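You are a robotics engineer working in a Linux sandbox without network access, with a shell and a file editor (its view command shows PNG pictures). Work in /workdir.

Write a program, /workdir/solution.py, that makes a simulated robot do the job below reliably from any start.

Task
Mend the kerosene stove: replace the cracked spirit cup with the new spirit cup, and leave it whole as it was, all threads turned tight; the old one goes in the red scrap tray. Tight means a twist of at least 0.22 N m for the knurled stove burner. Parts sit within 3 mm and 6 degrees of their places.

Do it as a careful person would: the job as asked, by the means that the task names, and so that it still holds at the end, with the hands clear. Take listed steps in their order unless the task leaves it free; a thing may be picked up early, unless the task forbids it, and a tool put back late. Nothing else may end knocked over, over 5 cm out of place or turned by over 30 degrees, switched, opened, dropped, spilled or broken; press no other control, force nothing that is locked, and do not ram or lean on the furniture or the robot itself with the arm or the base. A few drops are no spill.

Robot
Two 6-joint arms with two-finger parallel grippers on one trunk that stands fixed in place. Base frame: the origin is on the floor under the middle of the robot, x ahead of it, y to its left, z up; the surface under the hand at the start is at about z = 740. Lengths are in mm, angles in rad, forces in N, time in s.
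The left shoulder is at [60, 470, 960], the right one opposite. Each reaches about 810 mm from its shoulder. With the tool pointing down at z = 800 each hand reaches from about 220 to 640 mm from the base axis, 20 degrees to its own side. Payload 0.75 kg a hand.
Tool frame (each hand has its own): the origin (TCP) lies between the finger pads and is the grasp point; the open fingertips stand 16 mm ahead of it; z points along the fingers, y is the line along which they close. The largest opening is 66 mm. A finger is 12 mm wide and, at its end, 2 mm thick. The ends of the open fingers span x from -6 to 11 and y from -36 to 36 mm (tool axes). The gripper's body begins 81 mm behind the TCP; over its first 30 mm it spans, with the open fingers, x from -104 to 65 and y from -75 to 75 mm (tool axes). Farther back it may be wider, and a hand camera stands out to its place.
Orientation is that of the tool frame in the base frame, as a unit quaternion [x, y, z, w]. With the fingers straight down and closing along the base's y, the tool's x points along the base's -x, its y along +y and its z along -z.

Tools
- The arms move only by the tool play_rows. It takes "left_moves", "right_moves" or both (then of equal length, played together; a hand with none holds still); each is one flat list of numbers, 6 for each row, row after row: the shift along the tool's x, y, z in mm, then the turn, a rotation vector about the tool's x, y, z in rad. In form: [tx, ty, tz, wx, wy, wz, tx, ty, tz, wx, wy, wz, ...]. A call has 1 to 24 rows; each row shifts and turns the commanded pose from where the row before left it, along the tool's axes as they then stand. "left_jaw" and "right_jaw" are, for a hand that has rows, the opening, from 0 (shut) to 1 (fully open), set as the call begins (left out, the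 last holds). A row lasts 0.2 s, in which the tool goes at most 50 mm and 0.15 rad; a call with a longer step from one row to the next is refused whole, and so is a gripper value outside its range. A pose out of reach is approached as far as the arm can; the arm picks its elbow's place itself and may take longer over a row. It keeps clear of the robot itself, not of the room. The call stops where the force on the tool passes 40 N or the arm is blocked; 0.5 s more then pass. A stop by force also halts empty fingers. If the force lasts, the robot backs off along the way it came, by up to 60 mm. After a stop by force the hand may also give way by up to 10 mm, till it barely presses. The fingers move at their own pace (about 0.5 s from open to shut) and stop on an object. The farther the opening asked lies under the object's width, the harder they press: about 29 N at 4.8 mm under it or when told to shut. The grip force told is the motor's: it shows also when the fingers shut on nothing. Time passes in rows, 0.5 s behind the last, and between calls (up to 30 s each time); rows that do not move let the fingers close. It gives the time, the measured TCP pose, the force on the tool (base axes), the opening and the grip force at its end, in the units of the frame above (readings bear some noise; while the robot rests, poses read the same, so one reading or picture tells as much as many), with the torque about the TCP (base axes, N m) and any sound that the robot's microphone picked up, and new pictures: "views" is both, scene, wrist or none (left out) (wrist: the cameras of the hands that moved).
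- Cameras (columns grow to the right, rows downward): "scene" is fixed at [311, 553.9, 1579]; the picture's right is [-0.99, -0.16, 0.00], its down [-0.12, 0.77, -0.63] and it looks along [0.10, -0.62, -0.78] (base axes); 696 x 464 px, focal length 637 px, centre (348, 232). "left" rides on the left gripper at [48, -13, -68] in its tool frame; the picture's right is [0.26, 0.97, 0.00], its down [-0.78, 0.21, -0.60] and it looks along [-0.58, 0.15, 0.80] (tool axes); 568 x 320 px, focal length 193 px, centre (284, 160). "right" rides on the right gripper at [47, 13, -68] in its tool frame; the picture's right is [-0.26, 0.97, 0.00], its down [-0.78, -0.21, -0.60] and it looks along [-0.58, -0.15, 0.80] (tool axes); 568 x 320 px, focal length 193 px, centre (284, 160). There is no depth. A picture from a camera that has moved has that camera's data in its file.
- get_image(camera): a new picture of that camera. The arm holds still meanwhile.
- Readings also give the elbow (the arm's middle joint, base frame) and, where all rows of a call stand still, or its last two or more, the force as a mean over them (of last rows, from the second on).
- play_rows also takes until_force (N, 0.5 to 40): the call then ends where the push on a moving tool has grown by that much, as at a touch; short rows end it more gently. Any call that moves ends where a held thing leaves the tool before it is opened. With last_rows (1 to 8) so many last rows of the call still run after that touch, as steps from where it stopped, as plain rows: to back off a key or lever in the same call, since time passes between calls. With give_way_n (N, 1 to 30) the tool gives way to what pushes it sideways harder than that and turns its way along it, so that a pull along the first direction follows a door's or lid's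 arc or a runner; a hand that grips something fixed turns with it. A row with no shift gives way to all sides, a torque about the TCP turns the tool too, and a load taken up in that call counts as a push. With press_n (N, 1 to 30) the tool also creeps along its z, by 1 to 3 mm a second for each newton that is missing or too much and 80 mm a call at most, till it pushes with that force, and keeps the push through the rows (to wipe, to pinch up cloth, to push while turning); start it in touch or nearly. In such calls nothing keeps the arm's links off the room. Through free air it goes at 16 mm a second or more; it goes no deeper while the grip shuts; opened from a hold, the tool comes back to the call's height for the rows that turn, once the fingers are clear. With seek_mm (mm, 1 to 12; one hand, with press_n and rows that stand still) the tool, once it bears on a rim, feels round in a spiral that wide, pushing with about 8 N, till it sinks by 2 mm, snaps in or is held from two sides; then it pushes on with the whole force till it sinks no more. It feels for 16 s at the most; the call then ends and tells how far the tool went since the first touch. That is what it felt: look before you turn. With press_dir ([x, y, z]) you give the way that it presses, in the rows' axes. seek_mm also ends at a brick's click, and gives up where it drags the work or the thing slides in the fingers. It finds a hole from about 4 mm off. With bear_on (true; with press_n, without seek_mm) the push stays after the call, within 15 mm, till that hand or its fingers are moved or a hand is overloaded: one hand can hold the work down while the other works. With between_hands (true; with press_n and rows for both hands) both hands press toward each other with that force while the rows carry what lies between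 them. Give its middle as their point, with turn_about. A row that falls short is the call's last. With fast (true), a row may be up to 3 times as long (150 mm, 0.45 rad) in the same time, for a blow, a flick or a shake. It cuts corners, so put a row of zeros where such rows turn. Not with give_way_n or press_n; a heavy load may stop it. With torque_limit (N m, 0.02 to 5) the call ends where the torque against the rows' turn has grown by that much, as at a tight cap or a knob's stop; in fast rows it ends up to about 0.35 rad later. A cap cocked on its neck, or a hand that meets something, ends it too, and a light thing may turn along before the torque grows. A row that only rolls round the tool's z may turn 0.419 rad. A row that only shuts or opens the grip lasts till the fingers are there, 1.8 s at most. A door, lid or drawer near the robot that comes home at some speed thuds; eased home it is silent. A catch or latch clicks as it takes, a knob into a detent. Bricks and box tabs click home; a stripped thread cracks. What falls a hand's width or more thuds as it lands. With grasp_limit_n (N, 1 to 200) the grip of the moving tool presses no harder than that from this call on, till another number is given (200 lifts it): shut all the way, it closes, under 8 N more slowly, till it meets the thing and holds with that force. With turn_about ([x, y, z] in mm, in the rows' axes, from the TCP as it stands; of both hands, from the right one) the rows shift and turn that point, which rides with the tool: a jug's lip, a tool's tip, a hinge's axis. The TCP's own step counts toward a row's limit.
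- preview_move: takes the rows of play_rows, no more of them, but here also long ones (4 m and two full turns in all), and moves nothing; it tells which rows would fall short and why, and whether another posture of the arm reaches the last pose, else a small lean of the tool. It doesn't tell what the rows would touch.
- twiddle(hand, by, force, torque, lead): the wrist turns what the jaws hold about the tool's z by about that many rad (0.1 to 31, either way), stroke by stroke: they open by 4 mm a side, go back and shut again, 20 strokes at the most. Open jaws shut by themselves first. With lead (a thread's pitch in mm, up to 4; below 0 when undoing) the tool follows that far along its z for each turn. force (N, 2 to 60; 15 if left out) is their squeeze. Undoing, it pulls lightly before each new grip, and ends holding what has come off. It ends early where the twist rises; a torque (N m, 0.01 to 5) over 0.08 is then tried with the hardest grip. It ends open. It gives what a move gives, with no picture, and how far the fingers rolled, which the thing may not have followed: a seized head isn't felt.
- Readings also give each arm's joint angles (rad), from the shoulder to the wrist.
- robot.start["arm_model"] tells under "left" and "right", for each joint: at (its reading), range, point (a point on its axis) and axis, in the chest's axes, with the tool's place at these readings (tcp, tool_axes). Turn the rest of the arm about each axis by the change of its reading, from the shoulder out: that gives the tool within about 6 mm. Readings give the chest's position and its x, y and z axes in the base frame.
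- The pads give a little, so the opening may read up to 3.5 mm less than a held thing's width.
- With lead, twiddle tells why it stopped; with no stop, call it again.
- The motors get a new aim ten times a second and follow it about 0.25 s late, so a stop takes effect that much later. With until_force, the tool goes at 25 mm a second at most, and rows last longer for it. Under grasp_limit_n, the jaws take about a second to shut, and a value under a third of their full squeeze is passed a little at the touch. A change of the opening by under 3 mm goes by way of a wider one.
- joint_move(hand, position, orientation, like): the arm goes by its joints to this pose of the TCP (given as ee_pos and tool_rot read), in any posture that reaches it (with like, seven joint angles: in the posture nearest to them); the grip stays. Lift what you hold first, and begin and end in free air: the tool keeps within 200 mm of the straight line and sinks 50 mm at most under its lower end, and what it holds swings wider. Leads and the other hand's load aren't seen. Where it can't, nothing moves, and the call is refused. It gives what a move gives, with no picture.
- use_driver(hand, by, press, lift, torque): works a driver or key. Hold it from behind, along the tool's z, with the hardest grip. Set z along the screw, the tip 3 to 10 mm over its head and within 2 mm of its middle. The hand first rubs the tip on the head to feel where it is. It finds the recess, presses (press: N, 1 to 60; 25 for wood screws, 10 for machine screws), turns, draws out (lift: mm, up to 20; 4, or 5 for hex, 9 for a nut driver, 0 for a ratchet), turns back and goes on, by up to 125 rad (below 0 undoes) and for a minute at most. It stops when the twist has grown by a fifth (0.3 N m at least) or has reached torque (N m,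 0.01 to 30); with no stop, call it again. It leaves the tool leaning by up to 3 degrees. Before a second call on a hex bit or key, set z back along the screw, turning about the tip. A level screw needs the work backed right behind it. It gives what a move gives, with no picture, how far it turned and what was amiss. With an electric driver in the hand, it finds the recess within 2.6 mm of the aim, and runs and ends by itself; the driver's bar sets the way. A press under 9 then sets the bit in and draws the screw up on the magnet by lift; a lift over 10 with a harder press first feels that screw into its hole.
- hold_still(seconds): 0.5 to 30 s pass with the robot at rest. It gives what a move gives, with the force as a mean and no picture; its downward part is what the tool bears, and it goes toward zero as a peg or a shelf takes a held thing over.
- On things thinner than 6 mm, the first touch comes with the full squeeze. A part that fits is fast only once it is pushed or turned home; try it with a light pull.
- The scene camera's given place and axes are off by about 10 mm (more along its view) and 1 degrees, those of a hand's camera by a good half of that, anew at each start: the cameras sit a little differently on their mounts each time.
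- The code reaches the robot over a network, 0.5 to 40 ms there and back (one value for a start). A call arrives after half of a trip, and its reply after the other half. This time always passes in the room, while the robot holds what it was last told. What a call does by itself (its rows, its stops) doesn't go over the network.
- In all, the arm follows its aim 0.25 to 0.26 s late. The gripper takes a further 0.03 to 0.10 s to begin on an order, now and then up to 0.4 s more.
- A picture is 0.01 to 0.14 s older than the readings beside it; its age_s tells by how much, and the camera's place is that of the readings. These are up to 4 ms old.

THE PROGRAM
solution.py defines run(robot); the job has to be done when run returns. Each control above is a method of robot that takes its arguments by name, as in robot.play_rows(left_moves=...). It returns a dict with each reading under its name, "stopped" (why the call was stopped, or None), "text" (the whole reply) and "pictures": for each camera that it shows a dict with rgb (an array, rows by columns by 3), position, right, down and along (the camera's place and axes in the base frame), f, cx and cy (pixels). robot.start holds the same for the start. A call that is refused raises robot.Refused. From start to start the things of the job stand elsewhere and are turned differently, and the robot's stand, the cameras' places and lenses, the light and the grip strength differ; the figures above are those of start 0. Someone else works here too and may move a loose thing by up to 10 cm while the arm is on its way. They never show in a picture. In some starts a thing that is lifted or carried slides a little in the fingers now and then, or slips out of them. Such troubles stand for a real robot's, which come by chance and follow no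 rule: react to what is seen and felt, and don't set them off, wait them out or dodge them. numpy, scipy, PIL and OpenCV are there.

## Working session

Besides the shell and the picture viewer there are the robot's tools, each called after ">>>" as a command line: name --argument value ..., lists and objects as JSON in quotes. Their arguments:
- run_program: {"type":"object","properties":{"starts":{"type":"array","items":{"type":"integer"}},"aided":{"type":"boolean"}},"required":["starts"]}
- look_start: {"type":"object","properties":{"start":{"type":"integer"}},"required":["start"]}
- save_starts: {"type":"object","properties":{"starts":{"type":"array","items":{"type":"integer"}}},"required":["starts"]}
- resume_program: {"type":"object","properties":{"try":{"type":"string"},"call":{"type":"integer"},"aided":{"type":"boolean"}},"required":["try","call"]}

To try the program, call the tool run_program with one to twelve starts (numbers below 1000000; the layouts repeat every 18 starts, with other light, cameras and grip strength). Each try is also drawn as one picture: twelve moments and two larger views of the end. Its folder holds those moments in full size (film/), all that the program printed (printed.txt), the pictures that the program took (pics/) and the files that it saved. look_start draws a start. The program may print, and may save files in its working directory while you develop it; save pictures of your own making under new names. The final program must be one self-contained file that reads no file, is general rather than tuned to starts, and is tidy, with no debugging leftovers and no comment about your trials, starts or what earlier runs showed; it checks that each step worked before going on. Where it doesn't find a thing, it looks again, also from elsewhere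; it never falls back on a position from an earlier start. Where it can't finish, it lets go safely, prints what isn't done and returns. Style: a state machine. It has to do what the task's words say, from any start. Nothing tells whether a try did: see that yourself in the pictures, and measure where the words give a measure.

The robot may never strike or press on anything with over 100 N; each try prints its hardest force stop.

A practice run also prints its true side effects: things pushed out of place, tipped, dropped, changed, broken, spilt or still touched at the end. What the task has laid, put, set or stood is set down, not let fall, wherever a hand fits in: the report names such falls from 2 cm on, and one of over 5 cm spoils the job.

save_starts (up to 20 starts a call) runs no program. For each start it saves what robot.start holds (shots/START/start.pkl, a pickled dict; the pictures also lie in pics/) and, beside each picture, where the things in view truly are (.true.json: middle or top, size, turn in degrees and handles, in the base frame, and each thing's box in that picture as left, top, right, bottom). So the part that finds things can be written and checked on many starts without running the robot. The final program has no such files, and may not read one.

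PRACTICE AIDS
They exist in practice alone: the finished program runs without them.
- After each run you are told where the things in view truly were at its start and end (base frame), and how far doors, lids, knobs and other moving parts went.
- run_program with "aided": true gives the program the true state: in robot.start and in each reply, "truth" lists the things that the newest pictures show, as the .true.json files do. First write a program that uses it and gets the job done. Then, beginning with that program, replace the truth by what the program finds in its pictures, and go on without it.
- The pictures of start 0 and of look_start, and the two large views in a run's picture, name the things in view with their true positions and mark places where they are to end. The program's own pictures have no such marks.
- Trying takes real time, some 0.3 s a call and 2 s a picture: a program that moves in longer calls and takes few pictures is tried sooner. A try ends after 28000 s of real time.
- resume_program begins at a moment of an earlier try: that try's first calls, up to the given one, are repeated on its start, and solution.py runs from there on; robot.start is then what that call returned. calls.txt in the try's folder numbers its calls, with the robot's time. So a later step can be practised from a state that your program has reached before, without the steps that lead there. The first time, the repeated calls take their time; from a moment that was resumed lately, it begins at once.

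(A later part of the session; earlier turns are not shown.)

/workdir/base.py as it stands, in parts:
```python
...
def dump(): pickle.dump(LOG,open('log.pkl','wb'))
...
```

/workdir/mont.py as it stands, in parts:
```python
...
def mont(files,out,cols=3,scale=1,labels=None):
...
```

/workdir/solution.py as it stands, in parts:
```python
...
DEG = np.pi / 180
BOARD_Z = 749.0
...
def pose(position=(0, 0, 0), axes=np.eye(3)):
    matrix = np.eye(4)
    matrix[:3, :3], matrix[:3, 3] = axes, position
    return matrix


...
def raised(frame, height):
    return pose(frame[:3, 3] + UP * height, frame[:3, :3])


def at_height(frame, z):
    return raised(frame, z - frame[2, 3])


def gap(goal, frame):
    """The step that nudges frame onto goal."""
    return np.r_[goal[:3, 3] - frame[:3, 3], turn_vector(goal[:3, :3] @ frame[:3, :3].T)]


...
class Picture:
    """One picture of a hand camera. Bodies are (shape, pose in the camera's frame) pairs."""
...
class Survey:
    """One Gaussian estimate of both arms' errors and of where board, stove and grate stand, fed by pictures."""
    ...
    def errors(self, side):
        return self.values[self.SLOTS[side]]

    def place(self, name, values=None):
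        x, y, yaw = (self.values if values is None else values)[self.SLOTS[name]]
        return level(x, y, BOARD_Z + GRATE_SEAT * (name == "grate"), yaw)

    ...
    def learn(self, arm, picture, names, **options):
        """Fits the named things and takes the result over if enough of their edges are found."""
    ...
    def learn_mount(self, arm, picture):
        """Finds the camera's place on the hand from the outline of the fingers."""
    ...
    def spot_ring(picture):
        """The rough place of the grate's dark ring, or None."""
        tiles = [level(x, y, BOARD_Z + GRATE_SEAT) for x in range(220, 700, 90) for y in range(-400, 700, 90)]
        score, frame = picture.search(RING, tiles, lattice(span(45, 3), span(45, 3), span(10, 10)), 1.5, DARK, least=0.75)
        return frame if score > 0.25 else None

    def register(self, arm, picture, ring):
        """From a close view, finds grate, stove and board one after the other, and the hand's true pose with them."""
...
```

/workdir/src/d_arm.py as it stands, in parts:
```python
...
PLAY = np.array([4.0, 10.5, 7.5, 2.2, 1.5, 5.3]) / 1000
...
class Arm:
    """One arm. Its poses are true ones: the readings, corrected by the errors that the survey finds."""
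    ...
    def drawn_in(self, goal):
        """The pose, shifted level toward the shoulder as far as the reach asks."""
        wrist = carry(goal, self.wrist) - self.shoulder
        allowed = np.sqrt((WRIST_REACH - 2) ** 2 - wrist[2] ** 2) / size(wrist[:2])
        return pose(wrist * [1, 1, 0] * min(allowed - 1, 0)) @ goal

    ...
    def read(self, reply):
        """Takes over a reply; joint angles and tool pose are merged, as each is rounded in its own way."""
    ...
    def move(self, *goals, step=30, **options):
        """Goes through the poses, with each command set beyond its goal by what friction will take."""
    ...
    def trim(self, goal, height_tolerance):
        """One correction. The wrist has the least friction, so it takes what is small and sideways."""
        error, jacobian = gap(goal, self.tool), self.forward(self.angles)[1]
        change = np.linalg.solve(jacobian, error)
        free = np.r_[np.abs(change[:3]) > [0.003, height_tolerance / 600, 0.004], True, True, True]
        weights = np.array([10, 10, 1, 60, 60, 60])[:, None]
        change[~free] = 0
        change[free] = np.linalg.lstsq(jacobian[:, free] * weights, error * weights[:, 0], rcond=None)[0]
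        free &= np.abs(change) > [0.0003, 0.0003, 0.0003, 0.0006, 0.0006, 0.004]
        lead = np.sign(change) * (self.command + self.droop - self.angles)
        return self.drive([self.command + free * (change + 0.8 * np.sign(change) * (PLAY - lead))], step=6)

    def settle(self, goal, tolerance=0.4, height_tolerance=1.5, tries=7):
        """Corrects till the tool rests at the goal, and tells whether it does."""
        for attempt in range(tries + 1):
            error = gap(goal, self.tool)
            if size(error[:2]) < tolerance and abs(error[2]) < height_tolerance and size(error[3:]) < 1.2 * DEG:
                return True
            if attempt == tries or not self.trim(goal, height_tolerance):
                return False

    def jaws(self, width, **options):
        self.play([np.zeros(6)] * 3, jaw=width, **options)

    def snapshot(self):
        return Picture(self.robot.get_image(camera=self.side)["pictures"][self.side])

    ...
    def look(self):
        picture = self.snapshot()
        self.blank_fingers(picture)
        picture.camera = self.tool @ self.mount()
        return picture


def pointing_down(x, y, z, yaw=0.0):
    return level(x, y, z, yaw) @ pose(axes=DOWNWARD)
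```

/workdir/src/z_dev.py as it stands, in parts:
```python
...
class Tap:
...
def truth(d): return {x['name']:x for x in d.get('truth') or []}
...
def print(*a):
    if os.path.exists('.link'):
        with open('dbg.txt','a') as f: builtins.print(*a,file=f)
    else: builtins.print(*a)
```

```bash
cd /workdir && cat src/e_survey.py src/z_dev.py e3.py e4.py mont.py
```

```text
# ---------------------------------------------------------------- survey

GRATE_SEAT = 158.2
READING_SPREAD = np.r_[[0.3] * 3, [0.08 * DEG] * 3]


class Survey:
    """One Gaussian estimate of both arms' errors and of where board, stove and grate stand, fed by pictures."""

    SLOTS = {"left": slice(0, 17), "right": slice(17, 34), "board": slice(34, 37), "stove": slice(37, 40),
             "grate": slice(40, 43)}
    SHAPES = {"board": BOARD, "stove": TANK, "grate": GRATE}

    def __init__(self):
        self.values = np.zeros(43)
        self.covariance = np.diag(np.r_[ERROR_SPREAD, ERROR_SPREAD, [300, 300, 1] * 3] ** 2)

    def errors(self, side):
        return self.values[self.SLOTS[side]]

    def place(self, name, values=None):
        x, y, yaw = (self.values if values is None else values)[self.SLOTS[name]]
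        return level(x, y, BOARD_Z + GRATE_SEAT * (name == "grate"), yaw)

    def set_place(self, name, frame):
        self.values[self.SLOTS[name]] = *frame[:2, 3], yaw_of(frame)

    def doubt_stove(self, distance, angle):
        slot = self.SLOTS["stove"]
        self.covariance[slot, slot] += np.diag([distance, distance, angle]) ** 2

    def _fit(self, picture, scene, guess, reaches, screens=()):
        information = np.diag(np.r_[np.zeros(43), READING_SPREAD ** -2])
        information[:43, :43] = np.linalg.inv(self.covariance)
        values, information, counts = picture.fit(scene, np.r_[guess, np.zeros(6)], np.r_[self.values, np.zeros(6)],
                                                  information, reaches, screens)
        return values, np.linalg.inv(information)[:43, :43], counts

    def camera(self, arm, values):
        errors = values[self.SLOTS[arm.side]]
        return nudged(arm.true_pose(arm.angles, errors) @ arm.mount(errors), np.r_[values[43:], np.zeros(6)][:6])

    def sight(self, arm, picture, names, guess=None, reaches=(4, 3, 2, 2), screens=(), shapes=SHAPES):
        """Fits the named things in the picture without taking the result over."""
        def scene(values):
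            view = inverse(self.camera(arm, values))
            return [(shapes[name], view @ self.place(name, values)) for name in names]

        screens = [(shape, inverse(picture.camera) @ frame) for shape, frame in screens]
        return self._fit(picture, scene, self.values if guess is None else guess, reaches, screens)

    def learn(self, arm, picture, names, **options):
        """Fits the named things and takes the result over if enough of their edges are found."""
        values, covariance, counts = self.sight(arm, picture, names, **options)
        good = counts[:, 0].sum() >= 25 and np.all(counts[:, 0] >= 0.5 * counts[:, 1] - 4)
        if good:
            self.values[:], self.covariance = values[:43], covariance
            picture.camera = self.camera(arm, values)
        return good

    def learn_mount(self, arm, picture):
        """Finds the camera's place on the hand from the outline of the fingers."""
        fingers, slot = finger_shape(arm.width), self.SLOTS[arm.side]
        picture.camera = arm.mount()
        _, frame = picture.search(fingers, [np.eye(4)], lattice(span(18, 1.5), span(14, 1), span(18, 1.5)), 3, DARK, least=1)
        _, frame = picture.search(fingers, [frame], lattice(span(3, 0.5), span(2, 0.5), span(3, 0.5)), 1, DARK, least=1)
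        guess = self.values.copy()
        guess[slot][MOUNT][:3] -= frame[:3, 3]
        values, covariance, counts = self._fit(picture, lambda v: [(fingers, inverse(arm.mount(v[slot])))], guess, (4, 3, 2, 2))
        good = counts[0, 0] > 0.65 * max(counts[0, 1], 60)
        if good:
            self.values[:], self.covariance = values[:43], covariance
        arm.blank_fingers(picture)
        picture.camera = arm.tool @ arm.mount()
        return good

    def guess_for(self, arm, camera):
        """The estimate, with the wrist's zeros and the arm's shift changed so that the camera has that pose."""
        guess = self.values.copy()
        errors = guess[self.SLOTS[arm.side]]
        for _ in range(3):
            errors[3:6] += np.linalg.solve(arm.forward(arm.angles)[1][3:, 3:], gap(camera, self.camera(arm, guess))[3:])
            errors[SHIFT] += gap(camera, self.camera(arm, guess))[:3]
        return guess

    @staticmethod
    def spot_ring(picture):
        """The rough place of the grate's dark ring, or None."""
        tiles = [level(x, y, BOARD_Z + GRATE_SEAT) for x in range(220, 700, 90) for y in range(-400, 700, 90)]
        score, frame = picture.search(RING, tiles, lattice(span(45, 3), span(45, 3), span(10, 10)), 1.5, DARK, least=0.75)
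        return frame if score > 0.25 else None

    def register(self, arm, picture, ring):
        """From a close view, finds grate, stove and board one after the other, and the hand's true pose with them."""
        _, ring = picture.search(RING, [ring], lattice(span(48, 2), span(48, 2), span(20, 4)), 2, DARK)
        for name in self.SHAPES:
            self.set_place(name, ring)
        guess = self.guess_for(arm, raised(picture.camera, BOARD_Z + GRATE_SEAT - ring[2, 3]))

        def refine(names, **options):
            guess[:] = self.sight(arm, picture, names, guess, **options)[0][:43]
            picture.camera = self.camera(arm, guess)

        def find(name, yaws, shifts, blur, tint=None, screens=(), near="grate"):
            frames = [at_height(self.place(near, guess), self.place(name)[2, 3]) @ level(0, 0, 0, yaw) for yaw in yaws]
            self.set_place(name, picture.search(self.SHAPES[name], frames, shifts, blur, tint, screens, least=0.35)[1])
            guess[self.SLOTS[name]] = self.values[self.SLOTS[name]]

        refine(["grate"], reaches=(5, 4, 3, 3), shapes={"grate": RING})
        find("grate", span(30, 1) * DEG, lattice(span(1, 1), span(1, 1)), 1)
        refine(["grate"])
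        find("board", span(90, 3) * DEG, lattice(span(100, 8), span(320, 8)), 4, WOOD)
        find("board", span(3, 0.5) * DEG, lattice(span(12, 2), span(12, 2)), 2, WOOD, near="board")
        refine(["grate", "board"], reaches=(12, 8, 6, 4, 3, 2))
        grate = [(GRATE, inverse(picture.camera) @ self.place("grate", guess))]
        find("stove", span(60, 0.5) * DEG, lattice(span(3, 1), span(3, 1)), 1, screens=grate)
        return self.learn(arm, picture, ["grate", "stove", "board"], guess=guess, reaches=(3, 3, 2, 2))


# ---- dev hooks
import pickle, time, os, traceback
np.set_printoptions(precision=2,suppress=True,linewidth=200)
class Tap:
    def __init__(s,robot): s._r=robot; s.start=robot.start; s.Refused=robot.Refused; s.log=[dict(robot.start,call='start')]; s.n=0
    def __getattr__(s,k):
        f=getattr(s._r,k)
        def g(**a):
            d=f(**a); s.n+=1; e=dict(d,call=k,args=a,n=s.n); s.log.append(e)
            if d.get('stopped'): print('   STOP',s.n,d['stopped'])
            x={k:v for k,v in d.items() if k not in s.start and 'mean force' not in k and 'allow a turn' not in k and k!='taken'}
            if x: print('   EXTRA',s.n,x)
            return d
        return g
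def truth(d): return {x['name']:x for x in d.get('truth') or []}
FITS=[]
_fit=Picture.fit
def fit(self,scene,start,mean,information,reaches,screens=()):
    r=_fit(self,scene,start,mean,information,reaches,screens)
    if not hasattr(self,'marks'): self.marks=[]
    self.marks.append(self.outline(scene(r[0]),screens)[2]); self.counts=r[2]
    return r
Picture.fit=fit
def show(P,name,last=1,box=None,k=2):
    im=cv2.resize(np.clip(255*(P.rgb/255).clip(0)**.75,0,255).astype(np.uint8),None,fx=k,fy=k,interpolation=cv2.INTER_CUBIC)
    for m,c in zip(getattr(P,'marks',[])[::-1][:last],[(0,255,0),(0,255,255),(255,0,255)]*5):
        for p in m: cv2.circle(im,(int((p[0]+.5)*k),int((p[1]+.5)*k)),1,c,-1)
    if box: im=im[box[1]*k:box[3]*k,box[0]*k:box[2]*k]
    if name: cv2.imwrite(name,im[...,::-1])
    return im
import builtins
def print(*a):
    if os.path.exists('.link'):
        with open('dbg.txt','a') as f: builtins.print(*a,file=f)
    else: builtins.print(*a)
def run(robot):
    robot=Tap(robot)
    try:
        S=Survey(); L=Arm(robot,'left',S.errors('left')); R=Arm(robot,'right',S.errors('right'))
        P=Picture(robot.start['pictures']['left']); print('mount',S.learn_mount(L,P)); t=time.time(); ring=S.spot_ring(P); print(ring[:3,3],time.time()-t)
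        R.move(pointing_down(260,-420,1080))
        L.move(L.drawn_in(pointing_down(ring[0,3]-20,ring[1,3],1010)))
        P=L.look(); t=time.time(); print('reg',S.register(L,P,ring),P.counts.ravel(),S.values[34:],time.time()-t); show(P,'reg.jpg')
        x,y=S.place('stove')[:2,3]
        for i,(dx,dy,z,a) in enumerate([(-60,170,990,-70),(-30,0,990,60),(0,0,975,-30)]):
            L.move(L.drawn_in(pointing_down(x+dx,y+dy,z,a*DEG))); P=L.snapshot(); S.learn_mount(L,P); c0=P.camera
            print(S.learn(L,P,['grate','stove','board'],reaches=(8,6,4,3,2,2)),P.counts.ravel(),gap(P.camera,c0)*[1,1,1,57,57,57],S.values[34:]); show(P,f'v{i}.jpg')
        print(L.errors[:6]/DEG,L.errors[6:12],L.errors[12:]/DEG)
        x,y=S.place('stove')[:2,3]
        tr=Arm.trim
        def trim(s,goal,ht):
            q,c=s.angles,s.command; e=gap(goal,s.tool); r=tr(s,goal,ht); print('   ',e*[1,1,1,57,57,57],'dc',((s.command-c)*1000).round(1),'dq',((s.angles-q)*1000).round(1)); return r
        Arm.trim=trim
        for dx,dy,zs in ((0,0,(965,955,950)),(-60,250,(960,820,800,790,785,780))):
            for z in zs:
                g=pointing_down(x+dx,y+dy,z); L.move(g,step=10); ok=L.settle(g,.3,1); print(z,ok,gap(g,L.tool)*[1,1,1,57,57,57],L.force)
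    except Exception: traceback.print_exc()
    finally: pickle.dump(robot.log,open('log.pkl','wb'))
def run(robot):
    robot=Tap(robot)
    try:
        S=Survey(); L=Arm(robot,'left',S.errors('left')); R=Arm(robot,'right',S.errors('right'))
        R.move(pointing_down(260,-420,1080))
        L.move(pointing_down(404,130,980)); out={}
        def series(name,steps,**kw):
            c0=L.command.copy(); o=[]
            for d in steps:
                L.drive([L.command+np.array(d)/1000],**kw); o.append(np.r_[L.command-c0,L.angles-c0]*1000)
            out[name]=np.array(o)
        series('wrist',[[0,0,0,1.5,1.5,1.5]]*16+[[0,0,0,-1.5,-1.5,-1.5]]*16,step=6)
        series('big',[[1.5,2,2,0,0,0]]*18+[[-1.5,-2,-2,0,0,0]]*18,step=6)
        series('slow',[[0,0,0,6,6,0],[0,0,0,6,6,0],[0,0,0,-6,-6,0],[0,0,0,-6,-6,0]]*6,step=.3)
        series('quick',[[0,0,0,6,6,0],[0,0,0,6,6,0],[0,0,0,-6,-6,0],[0,0,0,-6,-6,0]]*6,step=6)
        pickle.dump(out,open('out.pkl','wb'))
    except Exception: print(traceback.format_exc())
    finally: pickle.dump(robot.log,open('log.pkl','wb'))
import sys, numpy as np
from PIL import Image, ImageDraw
def mont(files,out,cols=3,scale=1,labels=None):
    ims=[Image.open(f).convert('RGB') if isinstance(f,str) else Image.fromarray(f) for f in files]
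    ims=[i.resize((int(i.width*scale),int(i.height*scale)),Image.LANCZOS) for i in ims]
    w=max(i.width for i in ims);h=max(i.height for i in ims)
    rows=(len(ims)+cols-1)//cols
    M=Image.new('RGB',(w*cols,h*rows))
    for k,i in enumerate(ims):
        d=ImageDraw.Draw(i); d.text((3,3),labels[k] if labels else (files[k][-28:] if isinstance(files[k],str) else str(k)),fill=(255,255,0))
        M.paste(i,((k%cols)*w,(k//cols)*h))
    M.save(out)
if __name__=='__main__':
    mont(sys.argv[4:],sys.argv[1],int(sys.argv[2]),float(sys.argv[3]))
```

View /workdir/start0/pics/000_scene.png

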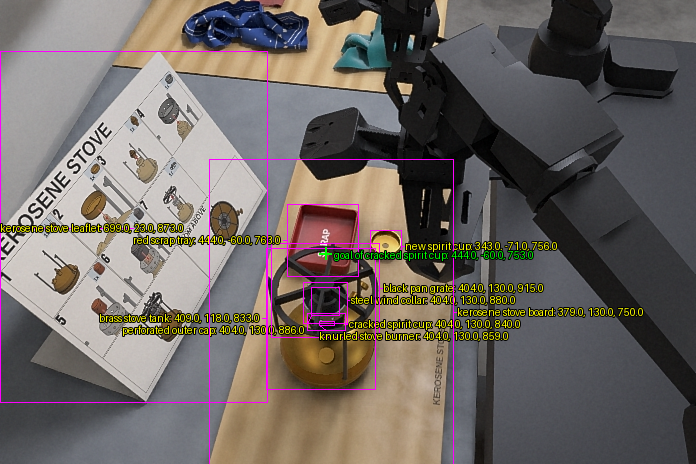

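```bash
cd /workdir && ls runs/005_start0 runs/005_start0/pics runs/004_start0 v | head -120; cat runs/005_start0/dbg.txt | head -40; python3 -c "
import json
for t in json.load(open('shots/0/pics/000_scene.true.json')) if False else []: print(t)
" ; ls shots/0 shots/0/*
```

```text
runs/004_start0:
calls.txt
film
film.png
log.pkl
pics
printed.txt
solution.py

runs/005_start0:
calls.txt
film
film.png
log.pkl
pics
printed.txt
reg.jpg
solution.py
v0.jpg
v1.jpg
v2.jpg

runs/005_start0/pics:
000_left.json
000_left.png
000_right.json
000_right.png
000_scene.json
000_scene.png
004_left.json
004_left.png
007_left.json
007_left.png
009_left.json
009_left.png
012_left.json
012_left.png

v:
a.png
b.png
shots/0/start.pkl

shots/0:
pics
start.pkl

shots/0/pics:
000_left.json
000_left.png
000_left.true.json
000_right.json
000_right.png
000_right.true.json
000_scene.json
000_scene.png
000_scene.true.jsoncat: runs/005_start0/dbg.txt: No such file or directory
```

```bash
cd /workdir && python3 mont.py v/a.png 2 1.3 runs/005_start0/pics/004_left.png runs/005_start0/pics/007_left.png runs/005_start0/pics/009_left.png runs/005_start0/pics/012_left.png; python3 -c "
import json
for t in json.load(open('shots/0/pics/000_scene.true.json')): print(t)
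" | cut -c1-330; head -c 2500 runs/005_start0/printed.txt
```

```text
time_s
things
mount True
[418.  152.  897.2] 2.6317262649536133
reg True [274 361  90 130  47  48] [379.04 121.59  -0.01 404.46 119.43  -0.01 404.69 119.11  -0.01] 3.2522404193878174
True [237 359 106 162  49  51] [ 0.    0.64  0.02  0.05  0.13 -0.44] [379.25 120.93  -0.02 404.58 118.94  -0.02 404.75 118.57  -0.02]
True [249 312  45  66  54  55] [ 0.13 -0.59  0.41 -0.16  0.03 -0.1 ] [379.51 120.09  -0.02 404.74 118.43  -0.02 404.91 118.19  -0.02]
True [234 310  94 123  36  37] [-0.09 -0.09 -0.46 -0.    0.07  0.03] [379.42 119.73  -0.02 404.71 118.39  -0.02 404.85 118.23  -0.02]
[ 0.01  0.06  0.17  4.13 -2.7  -0.51] [ 0.    0.01  4.53 -2.16 -1.    0.57] [ 0.04 -0.18  0.11 -0.2   0.06]
    [ 0.26 -0.57 -0.7  -0.15  0.11  0.22] dc [ 0.   1.4  0.   4.6 -2.9  0. ] dq [ 1.5  2.9  1.5 -0.9 -1.7  2.6]
    [ 0.68 -0.18  1.19 -0.29  0.04  0.17] dc [ 0.   0.   0.  -5.4 -3.   0. ] dq [ 0.1  0.3  0.1 -0.2 -0.2 -0.6]
    [ 0.7  -0.16  1.38 -0.31  0.03  0.21] dc [ 0.  0.  0. -2. -3.  0.] dq [-0.3  1.4  0.1 -1.9 -8.2  0.1]
    [-0.79  0.64  2.11 -0.11  0.38  0.2 ] dc [  0.  -19.9   0.    4.2   7.5   0. ] dq [0.4 0.1 1.4 0.8 8.4 5.3]
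    [ 0.86 -0.56  2.58 -0.49 -0.05 -0.09] dc [  0.   -2.6 -14.7  -3.8   0.    0. ] dq [ 0.7 -3.1 -0.9 -1.6 -1.4  0.2]
    [ 0.53 -0.2   0.8  -0.33  0.23 -0.05] dc [-6.4  0.   0.   5.8 -5.1  0. ] dq [-0.2  0.7 -5.7  1.9 -0.6  0.5]
    [-0.3   1.02 -0.56 -0.03  0.37 -0.11] dc [ 0.   0.   0.  -6.   7.1  0. ] dq [-2.1 -0.5 -0.4 -0.1  0.1 -2.1]
965 False [-1.11  0.32 -0.92  0.    0.41 -0.11] [ 2.8 -3.5 -1.6]
    [ 1.07 -1.11 -0.21 -0.05  0.04 -0.04] dc [  0.    5.8 -21.    0.    5.4   0. ] dq [  0.5  12.7 -16.3   0.9  12.2  -0.1]
    [ 0.35  0.21  1.19 -0.36 -0.33 -0.02] dc [  0.  -23.7  19.2  -4.9 -11.3   0. ] dq [-0.5 -0.1  5.1 -3.1 -8.6 -1.8]
    [-0.58 -0.05  2.65 -0.34 -0.06  0.09] dc [ 0.  -5.5  0.   5.8  4.5  0. ] dq [-0.1 -5.2  1.4  2.6 -1.3  0.5]
    [-0.23  0.27  0.51 -0.03  0.04  0.03] dc [0.  0.  0.  0.  1.8 0. ] dq [ 0.4 -5.2  5.5  0.1 -0.3  0.1]
    [ 0.78 -0.48 -0.37 -0.03  0.03  0.04] dc [  0.   20.4 -16.7  -4.3   1.1   0. ] dq [-0.4  0.5 -1.7  0.8  0.3 -0.2]
    [ 0.5  -0.27 -0.6   0.04  0.03  0.03] dc [ 0.   2.1  0.  -0.9 -5.2  0. ] dq [ 0.1  0.2 -2.3 -0.2 -0.1 -0.6]
    [ 0.11  0.18 -1.19  0.12  0.13  0.07] dc [ 0.   2.5  0.  -1.   0.   0. ] dq [-0.  -0.1  0.1 -0.2 -3.9  0.7]
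955 False [-0.45  0.67 -1.22  0.27  0.29  0.03] [-5.3  4.3 -1.2]
    [ 0.51 -0.57  0.9  -0.08 -0.04  0.04] dc [  0.    0.  -15.1   0.    0.    0. ] dq [  0.1   7.1 -10.4 
```

View /workdir/v/a.png

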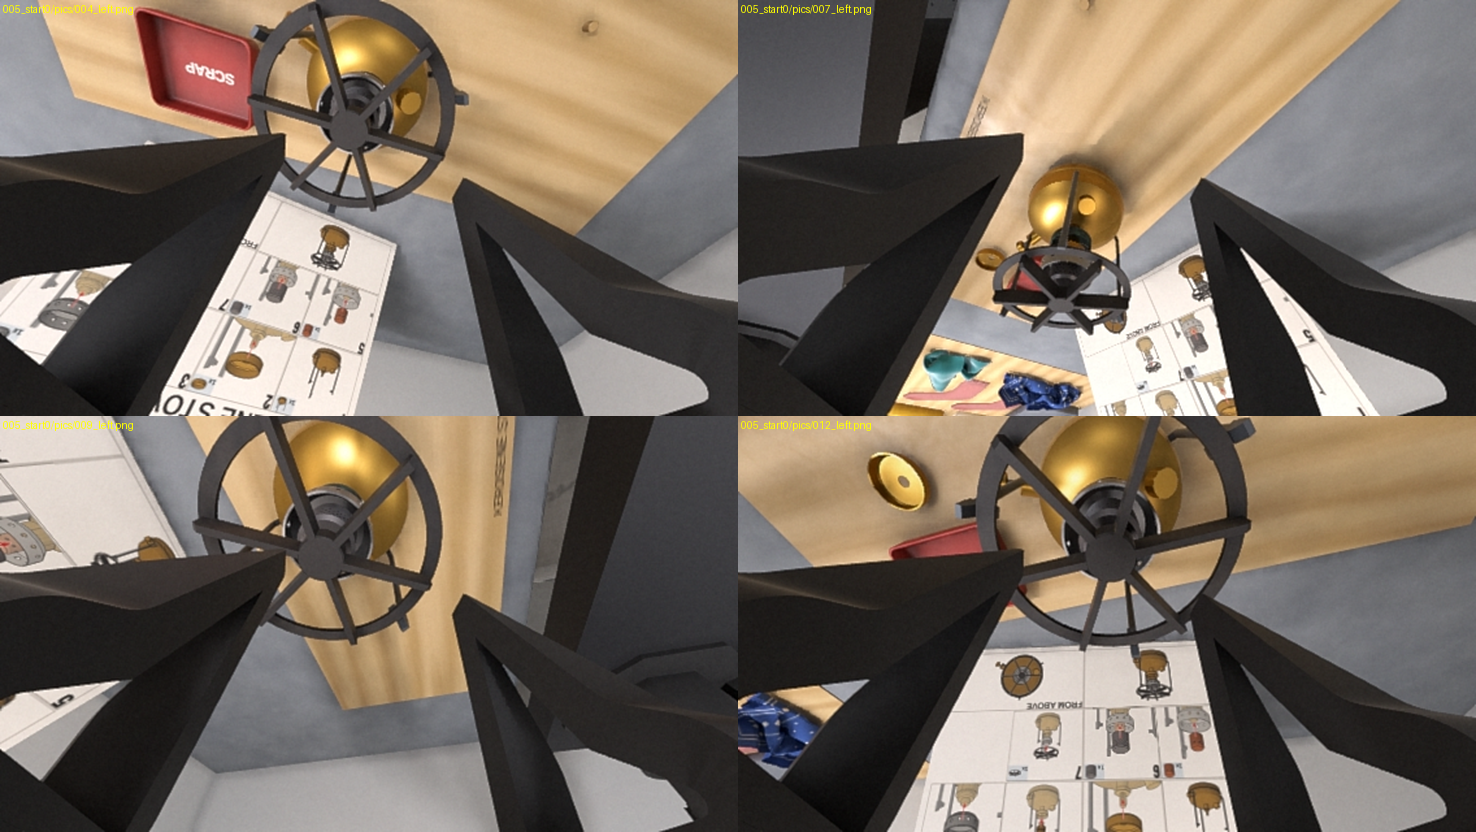

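```bash
cd /workdir && python3 - <<'E'
import re
s=open('src/d_arm.py').read()
s=s.replace("free * (change + 0.8 * np.sign(change) * (PLAY - lead))","free * (0.7 * change + 0.45 * np.sign(change) * (PLAY - lead))")
s=s.replace("tolerance=0.4, height_tolerance=1.5, tries=7","tolerance=0.7, height_tolerance=2.0, tries=7")
open('src/d_arm.py','w').write(s)
E
cat >> src/z_dev.py <<'E'
def tr(robot,*keys):
    for d in robot.log[::-1]:
        if d.get('pictures'):
            for n,t in truth(d).items():
                if any(k in n for k in keys): print('      T',n,t['centre'],t['size'],'yaw',t.get('yaw'),'tilt',t.get('tilt'))
            return
def save(robot,S,L,R,**k):
    pickle.dump(dict(v=S.values,c=S.covariance,L=(L.command,L.droop),R=(R.command,R.droop),k=k),open(f'state{robot.n}.pkl','wb')); print('== saved',robot.n)
def restore(robot,st):
    S=Survey(); S.values[:]=st['v']; S.covariance=st['c']; L=Arm(robot,'left',S.errors('left')); R=Arm(robot,'right',S.errors('right'))
    L.command,L.droop=st['L']; R.command,R.droop=st['R']; return S,L,R,st['k']
E
cat > mk.py <<'E'
import sys,glob,base64
s=''.join(open(f).read() for f in sorted(glob.glob('src/*.py')))
for f in sys.argv[1:]:
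    s+= "STATE=pickle.loads(__import__('base64').b64decode(%r))\n"%base64.b64encode(open(f,'rb').read()) if f.endswith('.pkl') else open(f).read()
open('solution.py','w').write(s)
E
cat > ex.py <<'E'
K=np.array([1,1,1,57.3,57.3,57.3])
def hp(x,y,tip,yaw,off=3): return pointing_down(x,y,BOARD_Z+tip+16,yaw*DEG)@pose((-off,0,0))
def begin(robot):
    S=Survey(); L=Arm(robot,'left',S.errors('left')); R=Arm(robot,'right',S.errors('right'))
    P=Picture(robot.start['pictures']['left']); S.learn_mount(L,P); ring=S.spot_ring(P)
    R.move(pointing_down(260,-420,1080))
    L.move(L.drawn_in(pointing_down(ring[0,3]-20,ring[1,3],1010)))
    P=L.look(); print('reg',S.register(L,P,ring),P.counts.ravel(),S.values[34:])
    x,y=S.place('stove')[:2,3]
    for i,(dx,dy,z,a) in enumerate([(-60,170,990,-70),(-30,0,990,60),(0,0,965,-30)]):
        L.move(L.drawn_in(pointing_down(x+dx,y+dy,z,a*DEG))); P=L.snapshot(); S.learn_mount(L,P); c0=P.camera
        print(S.learn(L,P,['grate','stove','board'],reaches=(8,6,4,3,2,2)),P.counts.ravel(),gap(P.camera,c0)*K,S.values[34:])
    return S,L,R
CAMS={}
def pic(robot,S,L,*keys):
    P=L.look(); CAMS[robot.n]=dict(cam=P.camera,tool=L.tool,stove=S.place('stove'),w=L.width); print('   pic',robot.n); tr(robot,*keys); pickle.dump(CAMS,open('cams.pkl','wb')); return P
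def st(L,g,name=''): print(name,L.robot.n,'err',gap(g,L.tool)*K,'F',L.force,'w',L.width,L.reply[L.side+'_finger_force'])
E
cat > e5.py <<'E'
def run(robot):
    robot=Tap(robot)
    try:
        S,L,R=begin(robot); L.jaws(66); save(robot,S,L,R)
        x,y=S.place('stove')[:2,3]
        for name,tip,bottom,opening,yaw,spot in [('grate',167,158.7,50,-30,(35,300)),('outer',143,121,46,0,(65,170))]:
            print('---',name)
            g=hp(x,y,tip,yaw); up=at_height(g,BOARD_Z+16+185)
            L.move(up,jaw=opening); L.settle(up); st(L,up,'above')
            L.move(g,step=5); L.settle(g); st(L,g,'at'); pic(robot,S,L,name,'tank')
            L.jaws(0); st(L,g,'shut'); pic(robot,S,L,name,'tank')
            up=raised(g,185-bottom); L.move(up,step=6,rest=3); st(L,up,'lifted'); pic(robot,S,L,name,'tank')
            p=hp(x+spot[0],y+spot[1],tip-bottom,yaw)
            L.move(at_height(p,up[2,3])); L.move(raised(p,20)); st(L,p,'over'); L.move(raised(p,-3),step=4,rest=3); st(L,p,'down'); pic(robot,S,L,name)
            L.jaws(opening); st(L,p,'open'); L.move(raised(p,60),step=15); L.jaws(66); pic(robot,S,L,name)
            L.move(at_height(p,960)); L.move(hp(x-30,y+90,185,-60)); pic(robot,S,L,'cap','tank','collar','burner')
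            L.move(hp(x,y,185,0)); pic(robot,S,L); L.jaws(66); save(robot,S,L,R)
    except Exception: print(traceback.format_exc())
    finally: pickle.dump(robot.log,open('log.pkl','wb'))
E
python3 mk.py ex.py e5.py
```

```text
(no output)
```

>>> run_program --starts '[0]' --aided true

```text
start 0: the program ran to its end; ended at 84 s after 52 calls; force stops 0; side effects: none; picture: runs/007_start0/film.png
truly, at the start (base frame, mm): new spirit cup middle [343.0, -71.0, 756.0], turned -125.0 degrees; steel wind collar middle [404.0, 130.0, 880.0], turned -90.0 degrees; perforated outer cap middle [404.0, 130.0, 886.0], turned -90.0 degrees; black pan grate middle [404.0, 130.0, 915.0], turned -90.0 degrees; knurled stove burner middle [404.0, 130.0, 859.0], turned -90.0 degrees; cracked spirit cup middle [404.0, 130.0, 840.0], turned -90.0 degrees; kero scrap top [444.0, -60.0, 753.0], turned -90.0 degrees; red scrap tray middle [444.0, -60.0, 763.0], turned -90.0 degrees; brass stove tank middle [409.0, 118.0, 833.0], turned -90.0 degrees; kerosene stove board middle [379.0, 130.0, 750.0], turned -90.0 degrees; kerosene stove leaflet middle [699.0, 23.0, 873.0], turned -100.0 degrees
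truly, at the end (base frame, mm): new spirit cup middle [343.0, -71.0, 756.0], turned -125.0 degrees; steel wind collar middle [404.0, 130.0, 880.0], turned -90.0 degrees; copper inner cap middle [404.0, 130.0, 886.0], turned -90.0 degrees; perforated outer cap middle [465.0, 299.0, 765.0], turned -90.0 degrees; black pan grate middle [431.0, 426.0, 757.0], turned -91.0 degrees; knurled stove burner middle [404.0, 130.0, 859.0], turned -90.0 degrees; cracked spirit cup middle [404.0, 130.0, 840.0], turned -90.0 degrees; kero scrap top [444.0, -60.0, 753.0], turned -90.0 degrees; brass stove tank middle [408.0, 118.0, 833.0], turned -90.0 degrees; kerosene stove board middle [379.0, 130.0, 750.0], turned -90.0 degrees; red scrap tray middle [444.0, -60.0, 763.0], turned -90.0 degrees; kerosene stove leaflet middle [699.0, 23.0, 873.0], turned -100.0 degrees; teal pack towel middle [415.0, -612.0, 761.0], its own corners [[511.0, -531.0, 741.0], [486.0, -605.0, 741.0], [375.0, -714.0, 758.0], [432.0, -541.0, 747.0]], 22% lying open
```

```bash
cd /workdir && cat runs/007_start0/dbg.txt; ls runs/007_start0 runs/007_start0/pics | grep -v json | tr '\n' ' '
```

```text
reg True [278 359  88 131  47  47] [379.79 121.33  -0.01 404.86 119.27  -0.01 405.07 118.99  -0.01]
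True [239 359 103 163  47  50] [-0.3   0.44 -0.1  -0.05  0.   -0.32] [379.66 120.39  -0.02 404.78 118.67  -0.02 404.91 118.35  -0.02]
True [262 319  48  68  54  54] [ 0.29 -0.14  0.45 -0.2  -0.06 -0.17] [379.53 119.92  -0.02 404.64 118.57  -0.02 404.79 118.41  -0.02]
True [238 300  87 120  32  35] [-0.2  -0.33 -0.43 -0.07  0.04  0.05] [379.5  120.06  -0.02 404.64 118.81  -0.02 404.77 118.69  -0.02]
== saved 10
--- grate
above 11 err [-0.17  0.19 -0.63 -0.12  0.01  0.24] F [ 0.9 -1.2  3.1] w 49.9 0.2
at 12 err [ 0.25  0.08 -0.39  0.08 -0.04 -0.13] F [-1.1  0.   2.4] w 49.9 0.1
   pic 13
      T black pan grate [404.0, 130.0, 915.0] [137.0, 137.0, 17.0] yaw -90.0 tilt 0
      T brass stove tank [409.0, 118.0, 833.0] [159.0, 143.0, 168.0] yaw -90.0 tilt 0
shut 14 err [-0.04  0.02 -0.29  0.04  0.07 -0.33] F [ 0.49 -0.5   5.49] w 30.8 28.9
   pic 15
      T black pan grate [404.0, 129.0, 915.0] [137.0, 137.0, 17.0] yaw -89.0 tilt 0
      T brass stove tank [409.0, 118.0, 833.0] [159.0, 143.0, 168.0] yaw -90.0 tilt 0
lifted 16 err [ 0.54 -0.18  6.98 -0.73 -0.79  0.27] F [-0.07 -0.6  -6.01] w 30.8 29.1
   pic 17
      T black pan grate [403.0, 130.0, 935.0] [137.0, 137.0, 17.0] yaw -90.0 tilt 1
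      T brass stove tank [409.0, 118.0, 833.0] [159.0, 143.0, 168.0] yaw -90.0 tilt 0
over 19 err [ -0.08   2.55 -21.02   0.08   0.02   0.34] F [ 1.3  1.2 -0.1] w 30.8 28.9
down 20 err [-0.9   2.49 -3.34  0.14  0.4   0.5 ] F [-2.63  0.71 14.74] w 30.8 29.3
   pic 21
      T black pan grate [434.0, 427.0, 758.0] [137.0, 137.0, 17.0] yaw -90.0 tilt 0
open 22 err [-2.5  -1.28 -2.    0.01  0.79  0.  ] F [-0.4   1.2  11.16] w 49.5 0.1
   pic 25
      T black pan grate [431.0, 426.0, 757.0] [137.0, 137.0, 17.0] yaw -91.0 tilt 0
   pic 28
      T steel wind collar [404.0, 130.0, 880.0] [58.0, 58.0, 23.0] yaw -90.0 tilt 0
      T perforated outer cap [404.0, 130.0, 886.0] [36.0, 36.0, 32.0] yaw -90.0 tilt 0
      T knurled stove burner [404.0, 130.0, 859.0] [38.0, 38.0, 47.0] yaw -90.0 tilt 0
      T brass stove tank [409.0, 118.0, 833.0] [159.0, 143.0, 168.0] yaw -90.0 tilt 0
   pic 30
== saved 31
--- outer
above 32 err [ 0.05 -0.54  1.7  -0.08 -0.06 -0.24] F [ 7.3 -6.7  0.4] w 45.6 0.1
at 33 err [-0.53  0.32 -1.71  0.3   0.32 -0.12] F [ 0.6 -0.3  2.1] w 45.6 0.0
   pic 34
      T perforated outer cap [404.0, 130.0, 886.0] [36.0, 36.0, 32.0] yaw -90.0 tilt 0
      T brass stove tank [409.0, 118.0, 833.0] [159.0, 143.0, 168.0] yaw -90.0 tilt 0
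shut 35 err [-0.35  0.21 -1.    0.23  0.17  0.05] F [ 0.35 -0.01  3.8 ] w 35.1 28.8
   pic 36
      T perforated outer cap [404.0, 129.0, 886.0] [36.0, 36.0, 32.0] yaw -90.0 tilt 0
      T brass stove tank [409.0, 118.0, 833.0] [159.0, 143.0, 168.0] yaw -90.0 tilt 0
lifted 37 err [-0.38  0.58  1.04 -0.41 -0.27  0.04] F [ 0.14 -0.3  -3.9 ] w 35.1 28.8
   pic 38
      T perforated outer cap [404.0, 130.0, 948.0] [36.0, 36.0, 32.0] yaw -90.0 tilt 1
      T brass stove tank [408.0, 118.0, 833.0] [159.0, 143.0, 168.0] yaw -90.0 tilt 0
over 40 err [ -1.1    1.86 -21.21   0.07   0.19   0.15] F [1.6 0.1 1.5] w 35.1 28.6
down 41 err [-0.28  0.79 -2.85  0.31  0.27  0.22] F [-4.78  1.84 11.37] w 35.1 28.8
   pic 42
      T perforated outer cap [465.0, 299.0, 765.0] [36.0, 36.0, 32.0] yaw -90.0 tilt 0
open 43 err [ 1.58 -0.31  4.55 -0.03 -0.34  0.28] F [-0.95  0.24  2.61] w 46.0 0.1
   pic 46
      T perforated outer cap [465.0, 299.0, 765.0] [36.0, 36.0, 32.0] yaw -90.0 tilt 0
   pic 49
      T steel wind collar [404.0, 130.0, 880.0] [58.0, 58.0, 23.0] yaw -90.0 tilt 0
      T copper inner cap [404.0, 130.0, 886.0] [23.0, 23.0, 22.0] yaw -90.0 tilt 0
      T perforated outer cap [465.0, 299.0, 765.0] [36.0, 36.0, 32.0] yaw -90.0 tilt 0
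      T knurled stove burner [404.0, 130.0, 859.0] [38.0, 38.0, 47.0] yaw -90.0 tilt 0
      T brass stove tank [408.0, 118.0, 833.0] [159.0, 143.0, 168.0] yaw -90.0 tilt 0
   pic 51
== saved 52
runs/007_start0: calls.txt cams.pkl dbg.txt film film.png log.pkl pics printed.txt solution.py state10.pkl state31.pkl state52.pkl  runs/007_start0/pics: 000_left.png 000_right.png 000_scene.png 004_left.png 007_left.png 009_left.png 012_left.png 016_left.png 019_left.png 021_left.png 026_left.png 031_left.png 035_left.png 037_left.png 042_left.png 044_left.png 047_left.png 052_left.png 056_left.png 060_left.png 063_left.png 
```

```bash
cd /workdir && P=runs/007_start0/pics; python3 mont.py v/a.png 3 1 $P/0{19,21,31,35,37,44,47,60,63}_left.png
```

```text
(no output)
```

View /workdir/v/a.png

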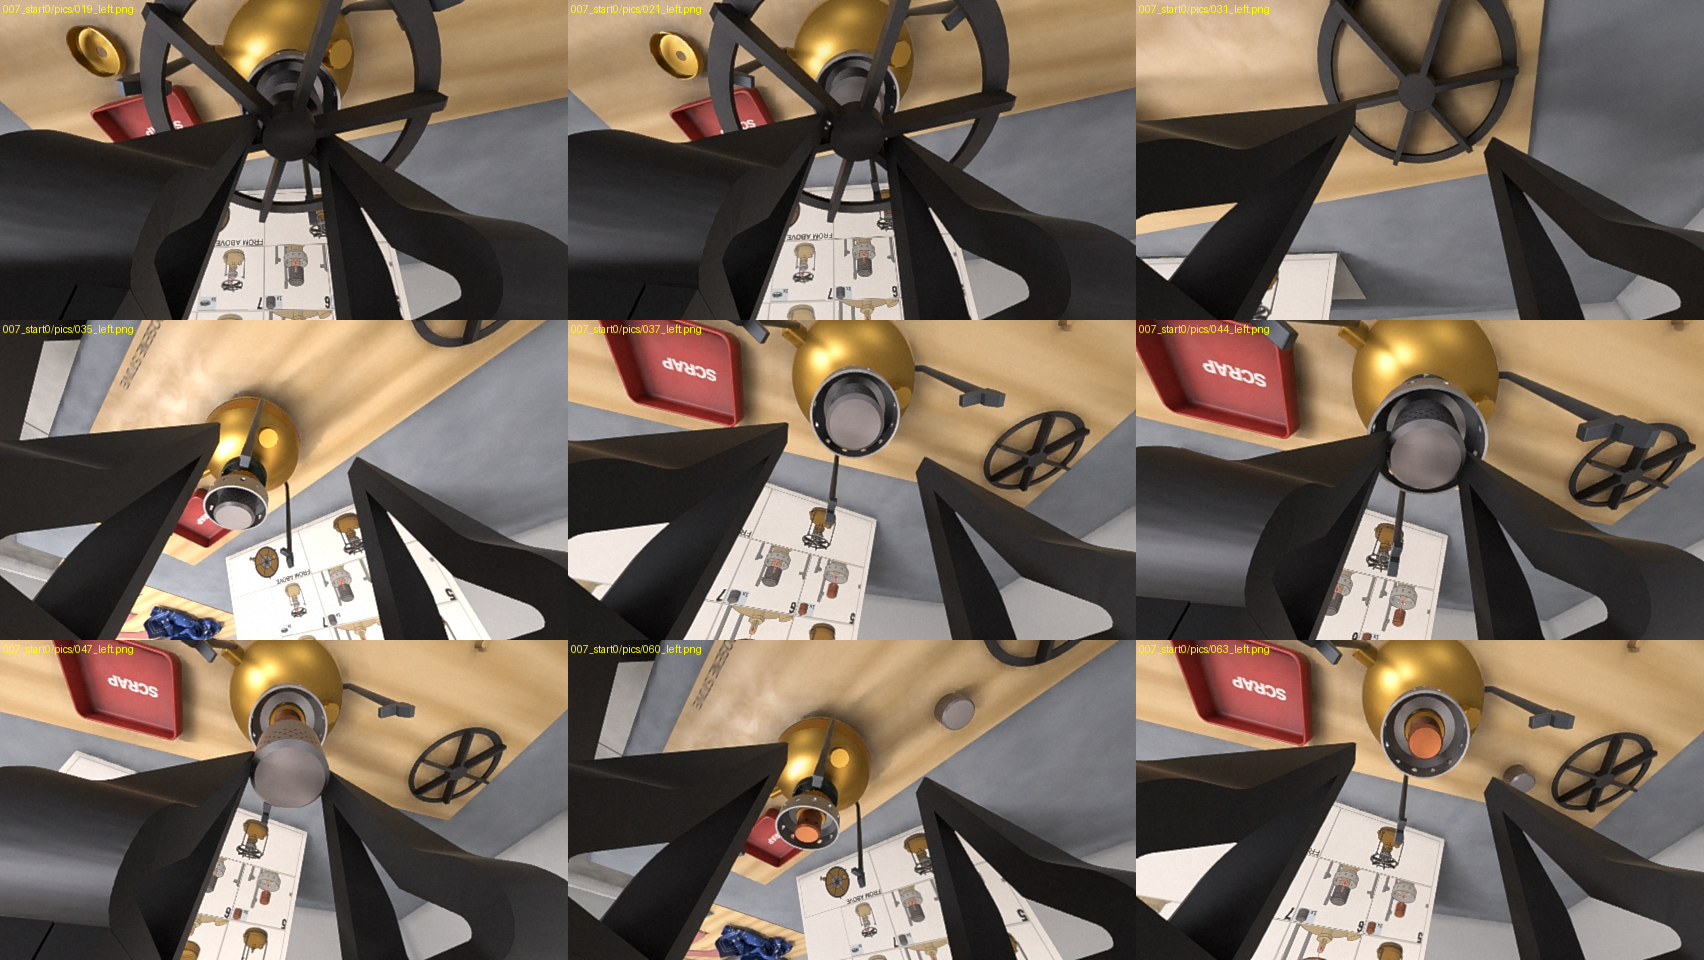

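```bash
cd /workdir && cat > e6.py <<'E'
def run(robot):
    robot=Tap(robot)
    try:
        S,L,R,k=restore(robot,STATE)
        x,y=S.place('stove')[:2,3]
        for name,tip,bottom,opening,yaw,spot in [('inner',138,126,34,0,(-20,170)),('collar',129,119,66,0,(-105,310))]:
            print('---',name)
            g=hp(x,y,tip,yaw); up=at_height(g,BOARD_Z+16+160)
            L.move(up,jaw=opening); L.settle(up); st(L,up,'above')
            L.move(g,step=5); L.settle(g); st(L,g,'at'); pic(robot,S,L,name,'tank')
            L.jaws(0); st(L,g,'shut')
            up=raised(g,185-bottom); L.move(up,step=6,rest=3); st(L,up,'lifted'); pic(robot,S,L,name,'tank')
            p=hp(x+spot[0],y+spot[1],tip-bottom,yaw)
            L.move(at_height(p,up[2,3])); pic(robot,S,L); L.move(raised(p,20)); st(L,p,'over'); L.move(raised(p,-3),step=4,rest=3); st(L,p,'down')
            L.jaws(opening); st(L,p,'open'); L.move(raised(p,50),step=15); L.jaws(66); pic(robot,S,L,name)
            L.move(hp(x+spot[0]-50,y+spot[1],30,0)); pic(robot,S,L,name)
            L.move(at_height(p,960)); L.move(hp(x-70,y,185,0)); L.move(hp(x-70,y,120,0)); pic(robot,S,L,'tank','collar','burner')
            L.move(hp(x-70,y,160,0)); L.move(hp(x,y,150,0)); pic(robot,S,L); L.jaws(66); save(robot,S,L,R)
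    except Exception: print(traceback.format_exc())
    finally: pickle.dump(robot.log,open('log.pkl','wb'))
E
python3 mk.py runs/007_start0/state52.pkl ex.py e6.py; tail -3 runs/007_start0/calls.txt | cut -c1-200
```

```text
50 82.5 s play_rows
51 82.5 s get_image
52 83.7 s play_rows
```

>>> resume_program --try "007_start0" --call 52 --aided true

```text
start 0: the program ran to its end; ended at 148 s after 52 calls; force stops 0; side effects: none; picture: runs/008_start0/film.png
truly, at the start (base frame, mm): new spirit cup middle [343.0, -71.0, 756.0], turned -125.0 degrees; steel wind collar middle [404.0, 130.0, 880.0], turned -90.0 degrees; perforated outer cap middle [404.0, 130.0, 886.0], turned -90.0 degrees; black pan grate middle [404.0, 130.0, 915.0], turned -90.0 degrees; knurled stove burner middle [404.0, 130.0, 859.0], turned -90.0 degrees; cracked spirit cup middle [404.0, 130.0, 840.0], turned -90.0 degrees; kero scrap top [444.0, -60.0, 753.0], turned -90.0 degrees; red scrap tray middle [444.0, -60.0, 763.0], turned -90.0 degrees; brass stove tank middle [409.0, 118.0, 833.0], turned -90.0 degrees; kerosene stove board middle [379.0, 130.0, 750.0], turned -90.0 degrees; kerosene stove leaflet middle [699.0, 23.0, 873.0], turned -100.0 degrees
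truly, at the end (base frame, mm): new spirit cup middle [343.0, -71.0, 756.0], turned -125.0 degrees; copper inner cap middle [382.0, 297.0, 760.0], turned -91.0 degrees; perforated outer cap middle [465.0, 299.0, 765.0], turned -90.0 degrees; black pan grate middle [431.0, 426.0, 757.0], turned -91.0 degrees; knurled stove burner middle [403.0, 131.0, 859.0], turned -90.0 degrees; cracked spirit cup middle [403.0, 131.0, 840.0], turned -90.0 degrees; kero scrap top [444.0, -60.0, 753.0], turned -90.0 degrees; brass stove tank middle [408.0, 119.0, 833.0], turned -90.0 degrees; kerosene stove board middle [379.0, 130.0, 750.0], turned -90.0 degrees; red scrap tray middle [444.0, -60.0, 763.0], turned -90.0 degrees; kerosene stove leaflet middle [699.0, 23.0, 873.0], turned -100.0 degrees; teal pack towel middle [415.0, -612.0, 761.0], its own corners [[511.0, -531.0, 741.0], [486.0, -605.0, 741.0], [375.0, -714.0, 758.0], [432.0, -541.0, 747.0]], 22% lying open
```

```bash
cd /workdir && D=$(ls -d runs/* | tail -1); echo $D; cat $D/dbg.txt; ls $D $D/pics | grep -v json | tr '\n' ' '; head -3 $D/calls.txt | cut -c1-200;  tail -2 $D/calls.txt | cut -c1-200
```

```text
runs/008_start0
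--- inner
above 1 err [-0.02  0.09 -0.24  0.18  0.26  0.01] F [ 1.3 -0.3  1.6] w 33.9 0.0
at 2 err [ 0.23 -0.17 -0.58  0.07  0.1  -0.  ] F [ 0.4 -0.9  2.7] w 33.9 0.1
   pic 3
      T copper inner cap [404.0, 130.0, 886.0] [23.0, 23.0, 22.0] yaw -90.0 tilt 0
      T brass stove tank [408.0, 118.0, 833.0] [159.0, 143.0, 168.0] yaw -90.0 tilt 0
shut 4 err [ 0.26 -0.49 -0.09 -0.02  0.05 -0.01] F [ 0.87 -0.79  1.96] w 22.2 29.6
lifted 5 err [-0.21  0.47  2.27 -0.45 -0.35  0.14] F [ 0.23 -0.13 -3.33] w 22.2 28.5
   pic 6
      T copper inner cap [404.0, 130.0, 943.0] [23.0, 23.0, 22.0] yaw -90.0 tilt 1
      T brass stove tank [408.0, 119.0, 833.0] [159.0, 143.0, 168.0] yaw -90.0 tilt 0
   pic 8
over 9 err [  0.46   0.4  -20.51   0.16  -0.17   0.09] F [ 2.2 -0.2  1.5] w 22.2 28.5
down 10 err [-1.07  0.41 -1.44  0.13  0.1   0.2 ] F [-2.06  1.66 13.1 ] w 22.2 28.5
open 11 err [-0.26  0.21  2.91 -0.18  0.1  -0.35] F [0.94 0.15 3.92] w 33.9 0.1
   pic 14
      T copper inner cap [382.0, 297.0, 760.0] [23.0, 23.0, 22.0] yaw -91.0 tilt 0
   pic 16
      T copper inner cap [382.0, 297.0, 760.0] [23.0, 23.0, 22.0] yaw -91.0 tilt 0
   pic 20
      T steel wind collar [403.0, 131.0, 880.0] [58.0, 58.0, 23.0] yaw -90.0 tilt 0
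      T knurled stove burner [403.0, 131.0, 859.0] [38.0, 38.0, 47.0] yaw -90.0 tilt 0
      T brass stove tank [408.0, 119.0, 833.0] [159.0, 143.0, 168.0] yaw -90.0 tilt 0
   pic 23
== saved 24
--- collar
above 28 err [ 0.02 -0.65  0.96 -0.23 -0.06  0.12] F [ 5.2 -4.8 -1.8] w 65.9 0.0
at 30 err [ 0.2   0.16  0.61  0.23 -0.02 -0.01] F [-1.  -0.4  0.3] w 65.9 0.0
   pic 31
      T steel wind collar [403.0, 131.0, 880.0] [58.0, 58.0, 23.0] yaw -90.0 tilt 0
      T brass stove tank [408.0, 119.0, 833.0] [159.0, 143.0, 168.0] yaw -90.0 tilt 0
shut 32 err [-0.03 -0.44  0.97  0.1  -0.05 -0.06] F [-0.47  0.66  3.75] w 56.9 28.5
lifted 33 err [-0.27  0.25  1.73 -0.27 -0.21 -0.19] F [ 0.84 -0.28 -3.56] w 56.9 28.8
   pic 34
      T steel wind collar [404.0, 130.0, 945.0] [58.0, 58.0, 23.0] yaw -90.0 tilt 1
      T brass stove tank [408.0, 119.0, 833.0] [159.0, 143.0, 168.0] yaw -90.0 tilt 0
   pic 36
over 37 err [  0.61   1.89 -18.55   0.19  -0.71   0.04] F [ 1.2 -0.5  2.1] w 56.9 28.5
down 38 err [-0.49  1.48 -0.26  0.18 -0.01  0.07] F [-2.4  -0.18 19.93] w 56.9 29.3
open 39 err [ 0.44  1.27  3.51  0.12 -0.3   0.05] F [ 0.17 -0.28  5.09] w 65.9 0.2
   pic 42
      T steel wind collar [293.0, 435.0, 760.0] [58.0, 58.0, 23.0] yaw -91.0 tilt 0
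   pic 44
      T steel wind collar [293.0, 435.0, 760.0] [58.0, 58.0, 23.0] yaw -91.0 tilt 0
   pic 48
      T steel wind collar [293.0, 435.0, 760.0] [58.0, 58.0, 23.0] yaw -91.0 tilt 0
      T knurled stove burner [403.0, 131.0, 859.0] [38.0, 38.0, 47.0] yaw -90.0 tilt 0
      T brass stove tank [408.0, 119.0, 833.0] [159.0, 143.0, 168.0] yaw -90.0 tilt 0
   pic 51
== saved 52
runs/008_start0: calls.txt cams.pkl dbg.txt film film.png log.pkl pics printed.txt solution.py state24.pkl state52.pkl  runs/008_start0/pics: 068_left.png 072_left.png 075_left.png 082_left.png 084_left.png 089_left.png 093_left.png 102_left.png 105_left.png 108_left.png 115_left.png 117_left.png 122_left.png 125_left.png 1 6.4 s play_rows
2 8.3 s play_rows
3 8.4 s get_image
103 146.7 s get_image
104 147.8 s play_rows
```

```bash
cd /workdir && python3 - <<'E'
from mont import *
fs=[f'runs/008_start0/pics/{n:03d}_left.png' for n in (68,72,75,82,89,93,102,105,108,115,122,125)]
mont([np.array(Image.open(f).convert('RGB'))[:210,190:400] for f in fs],'v/a.png',4,2,labels=[f[-12:] for f in fs])
E
```

```text
(no output)
```

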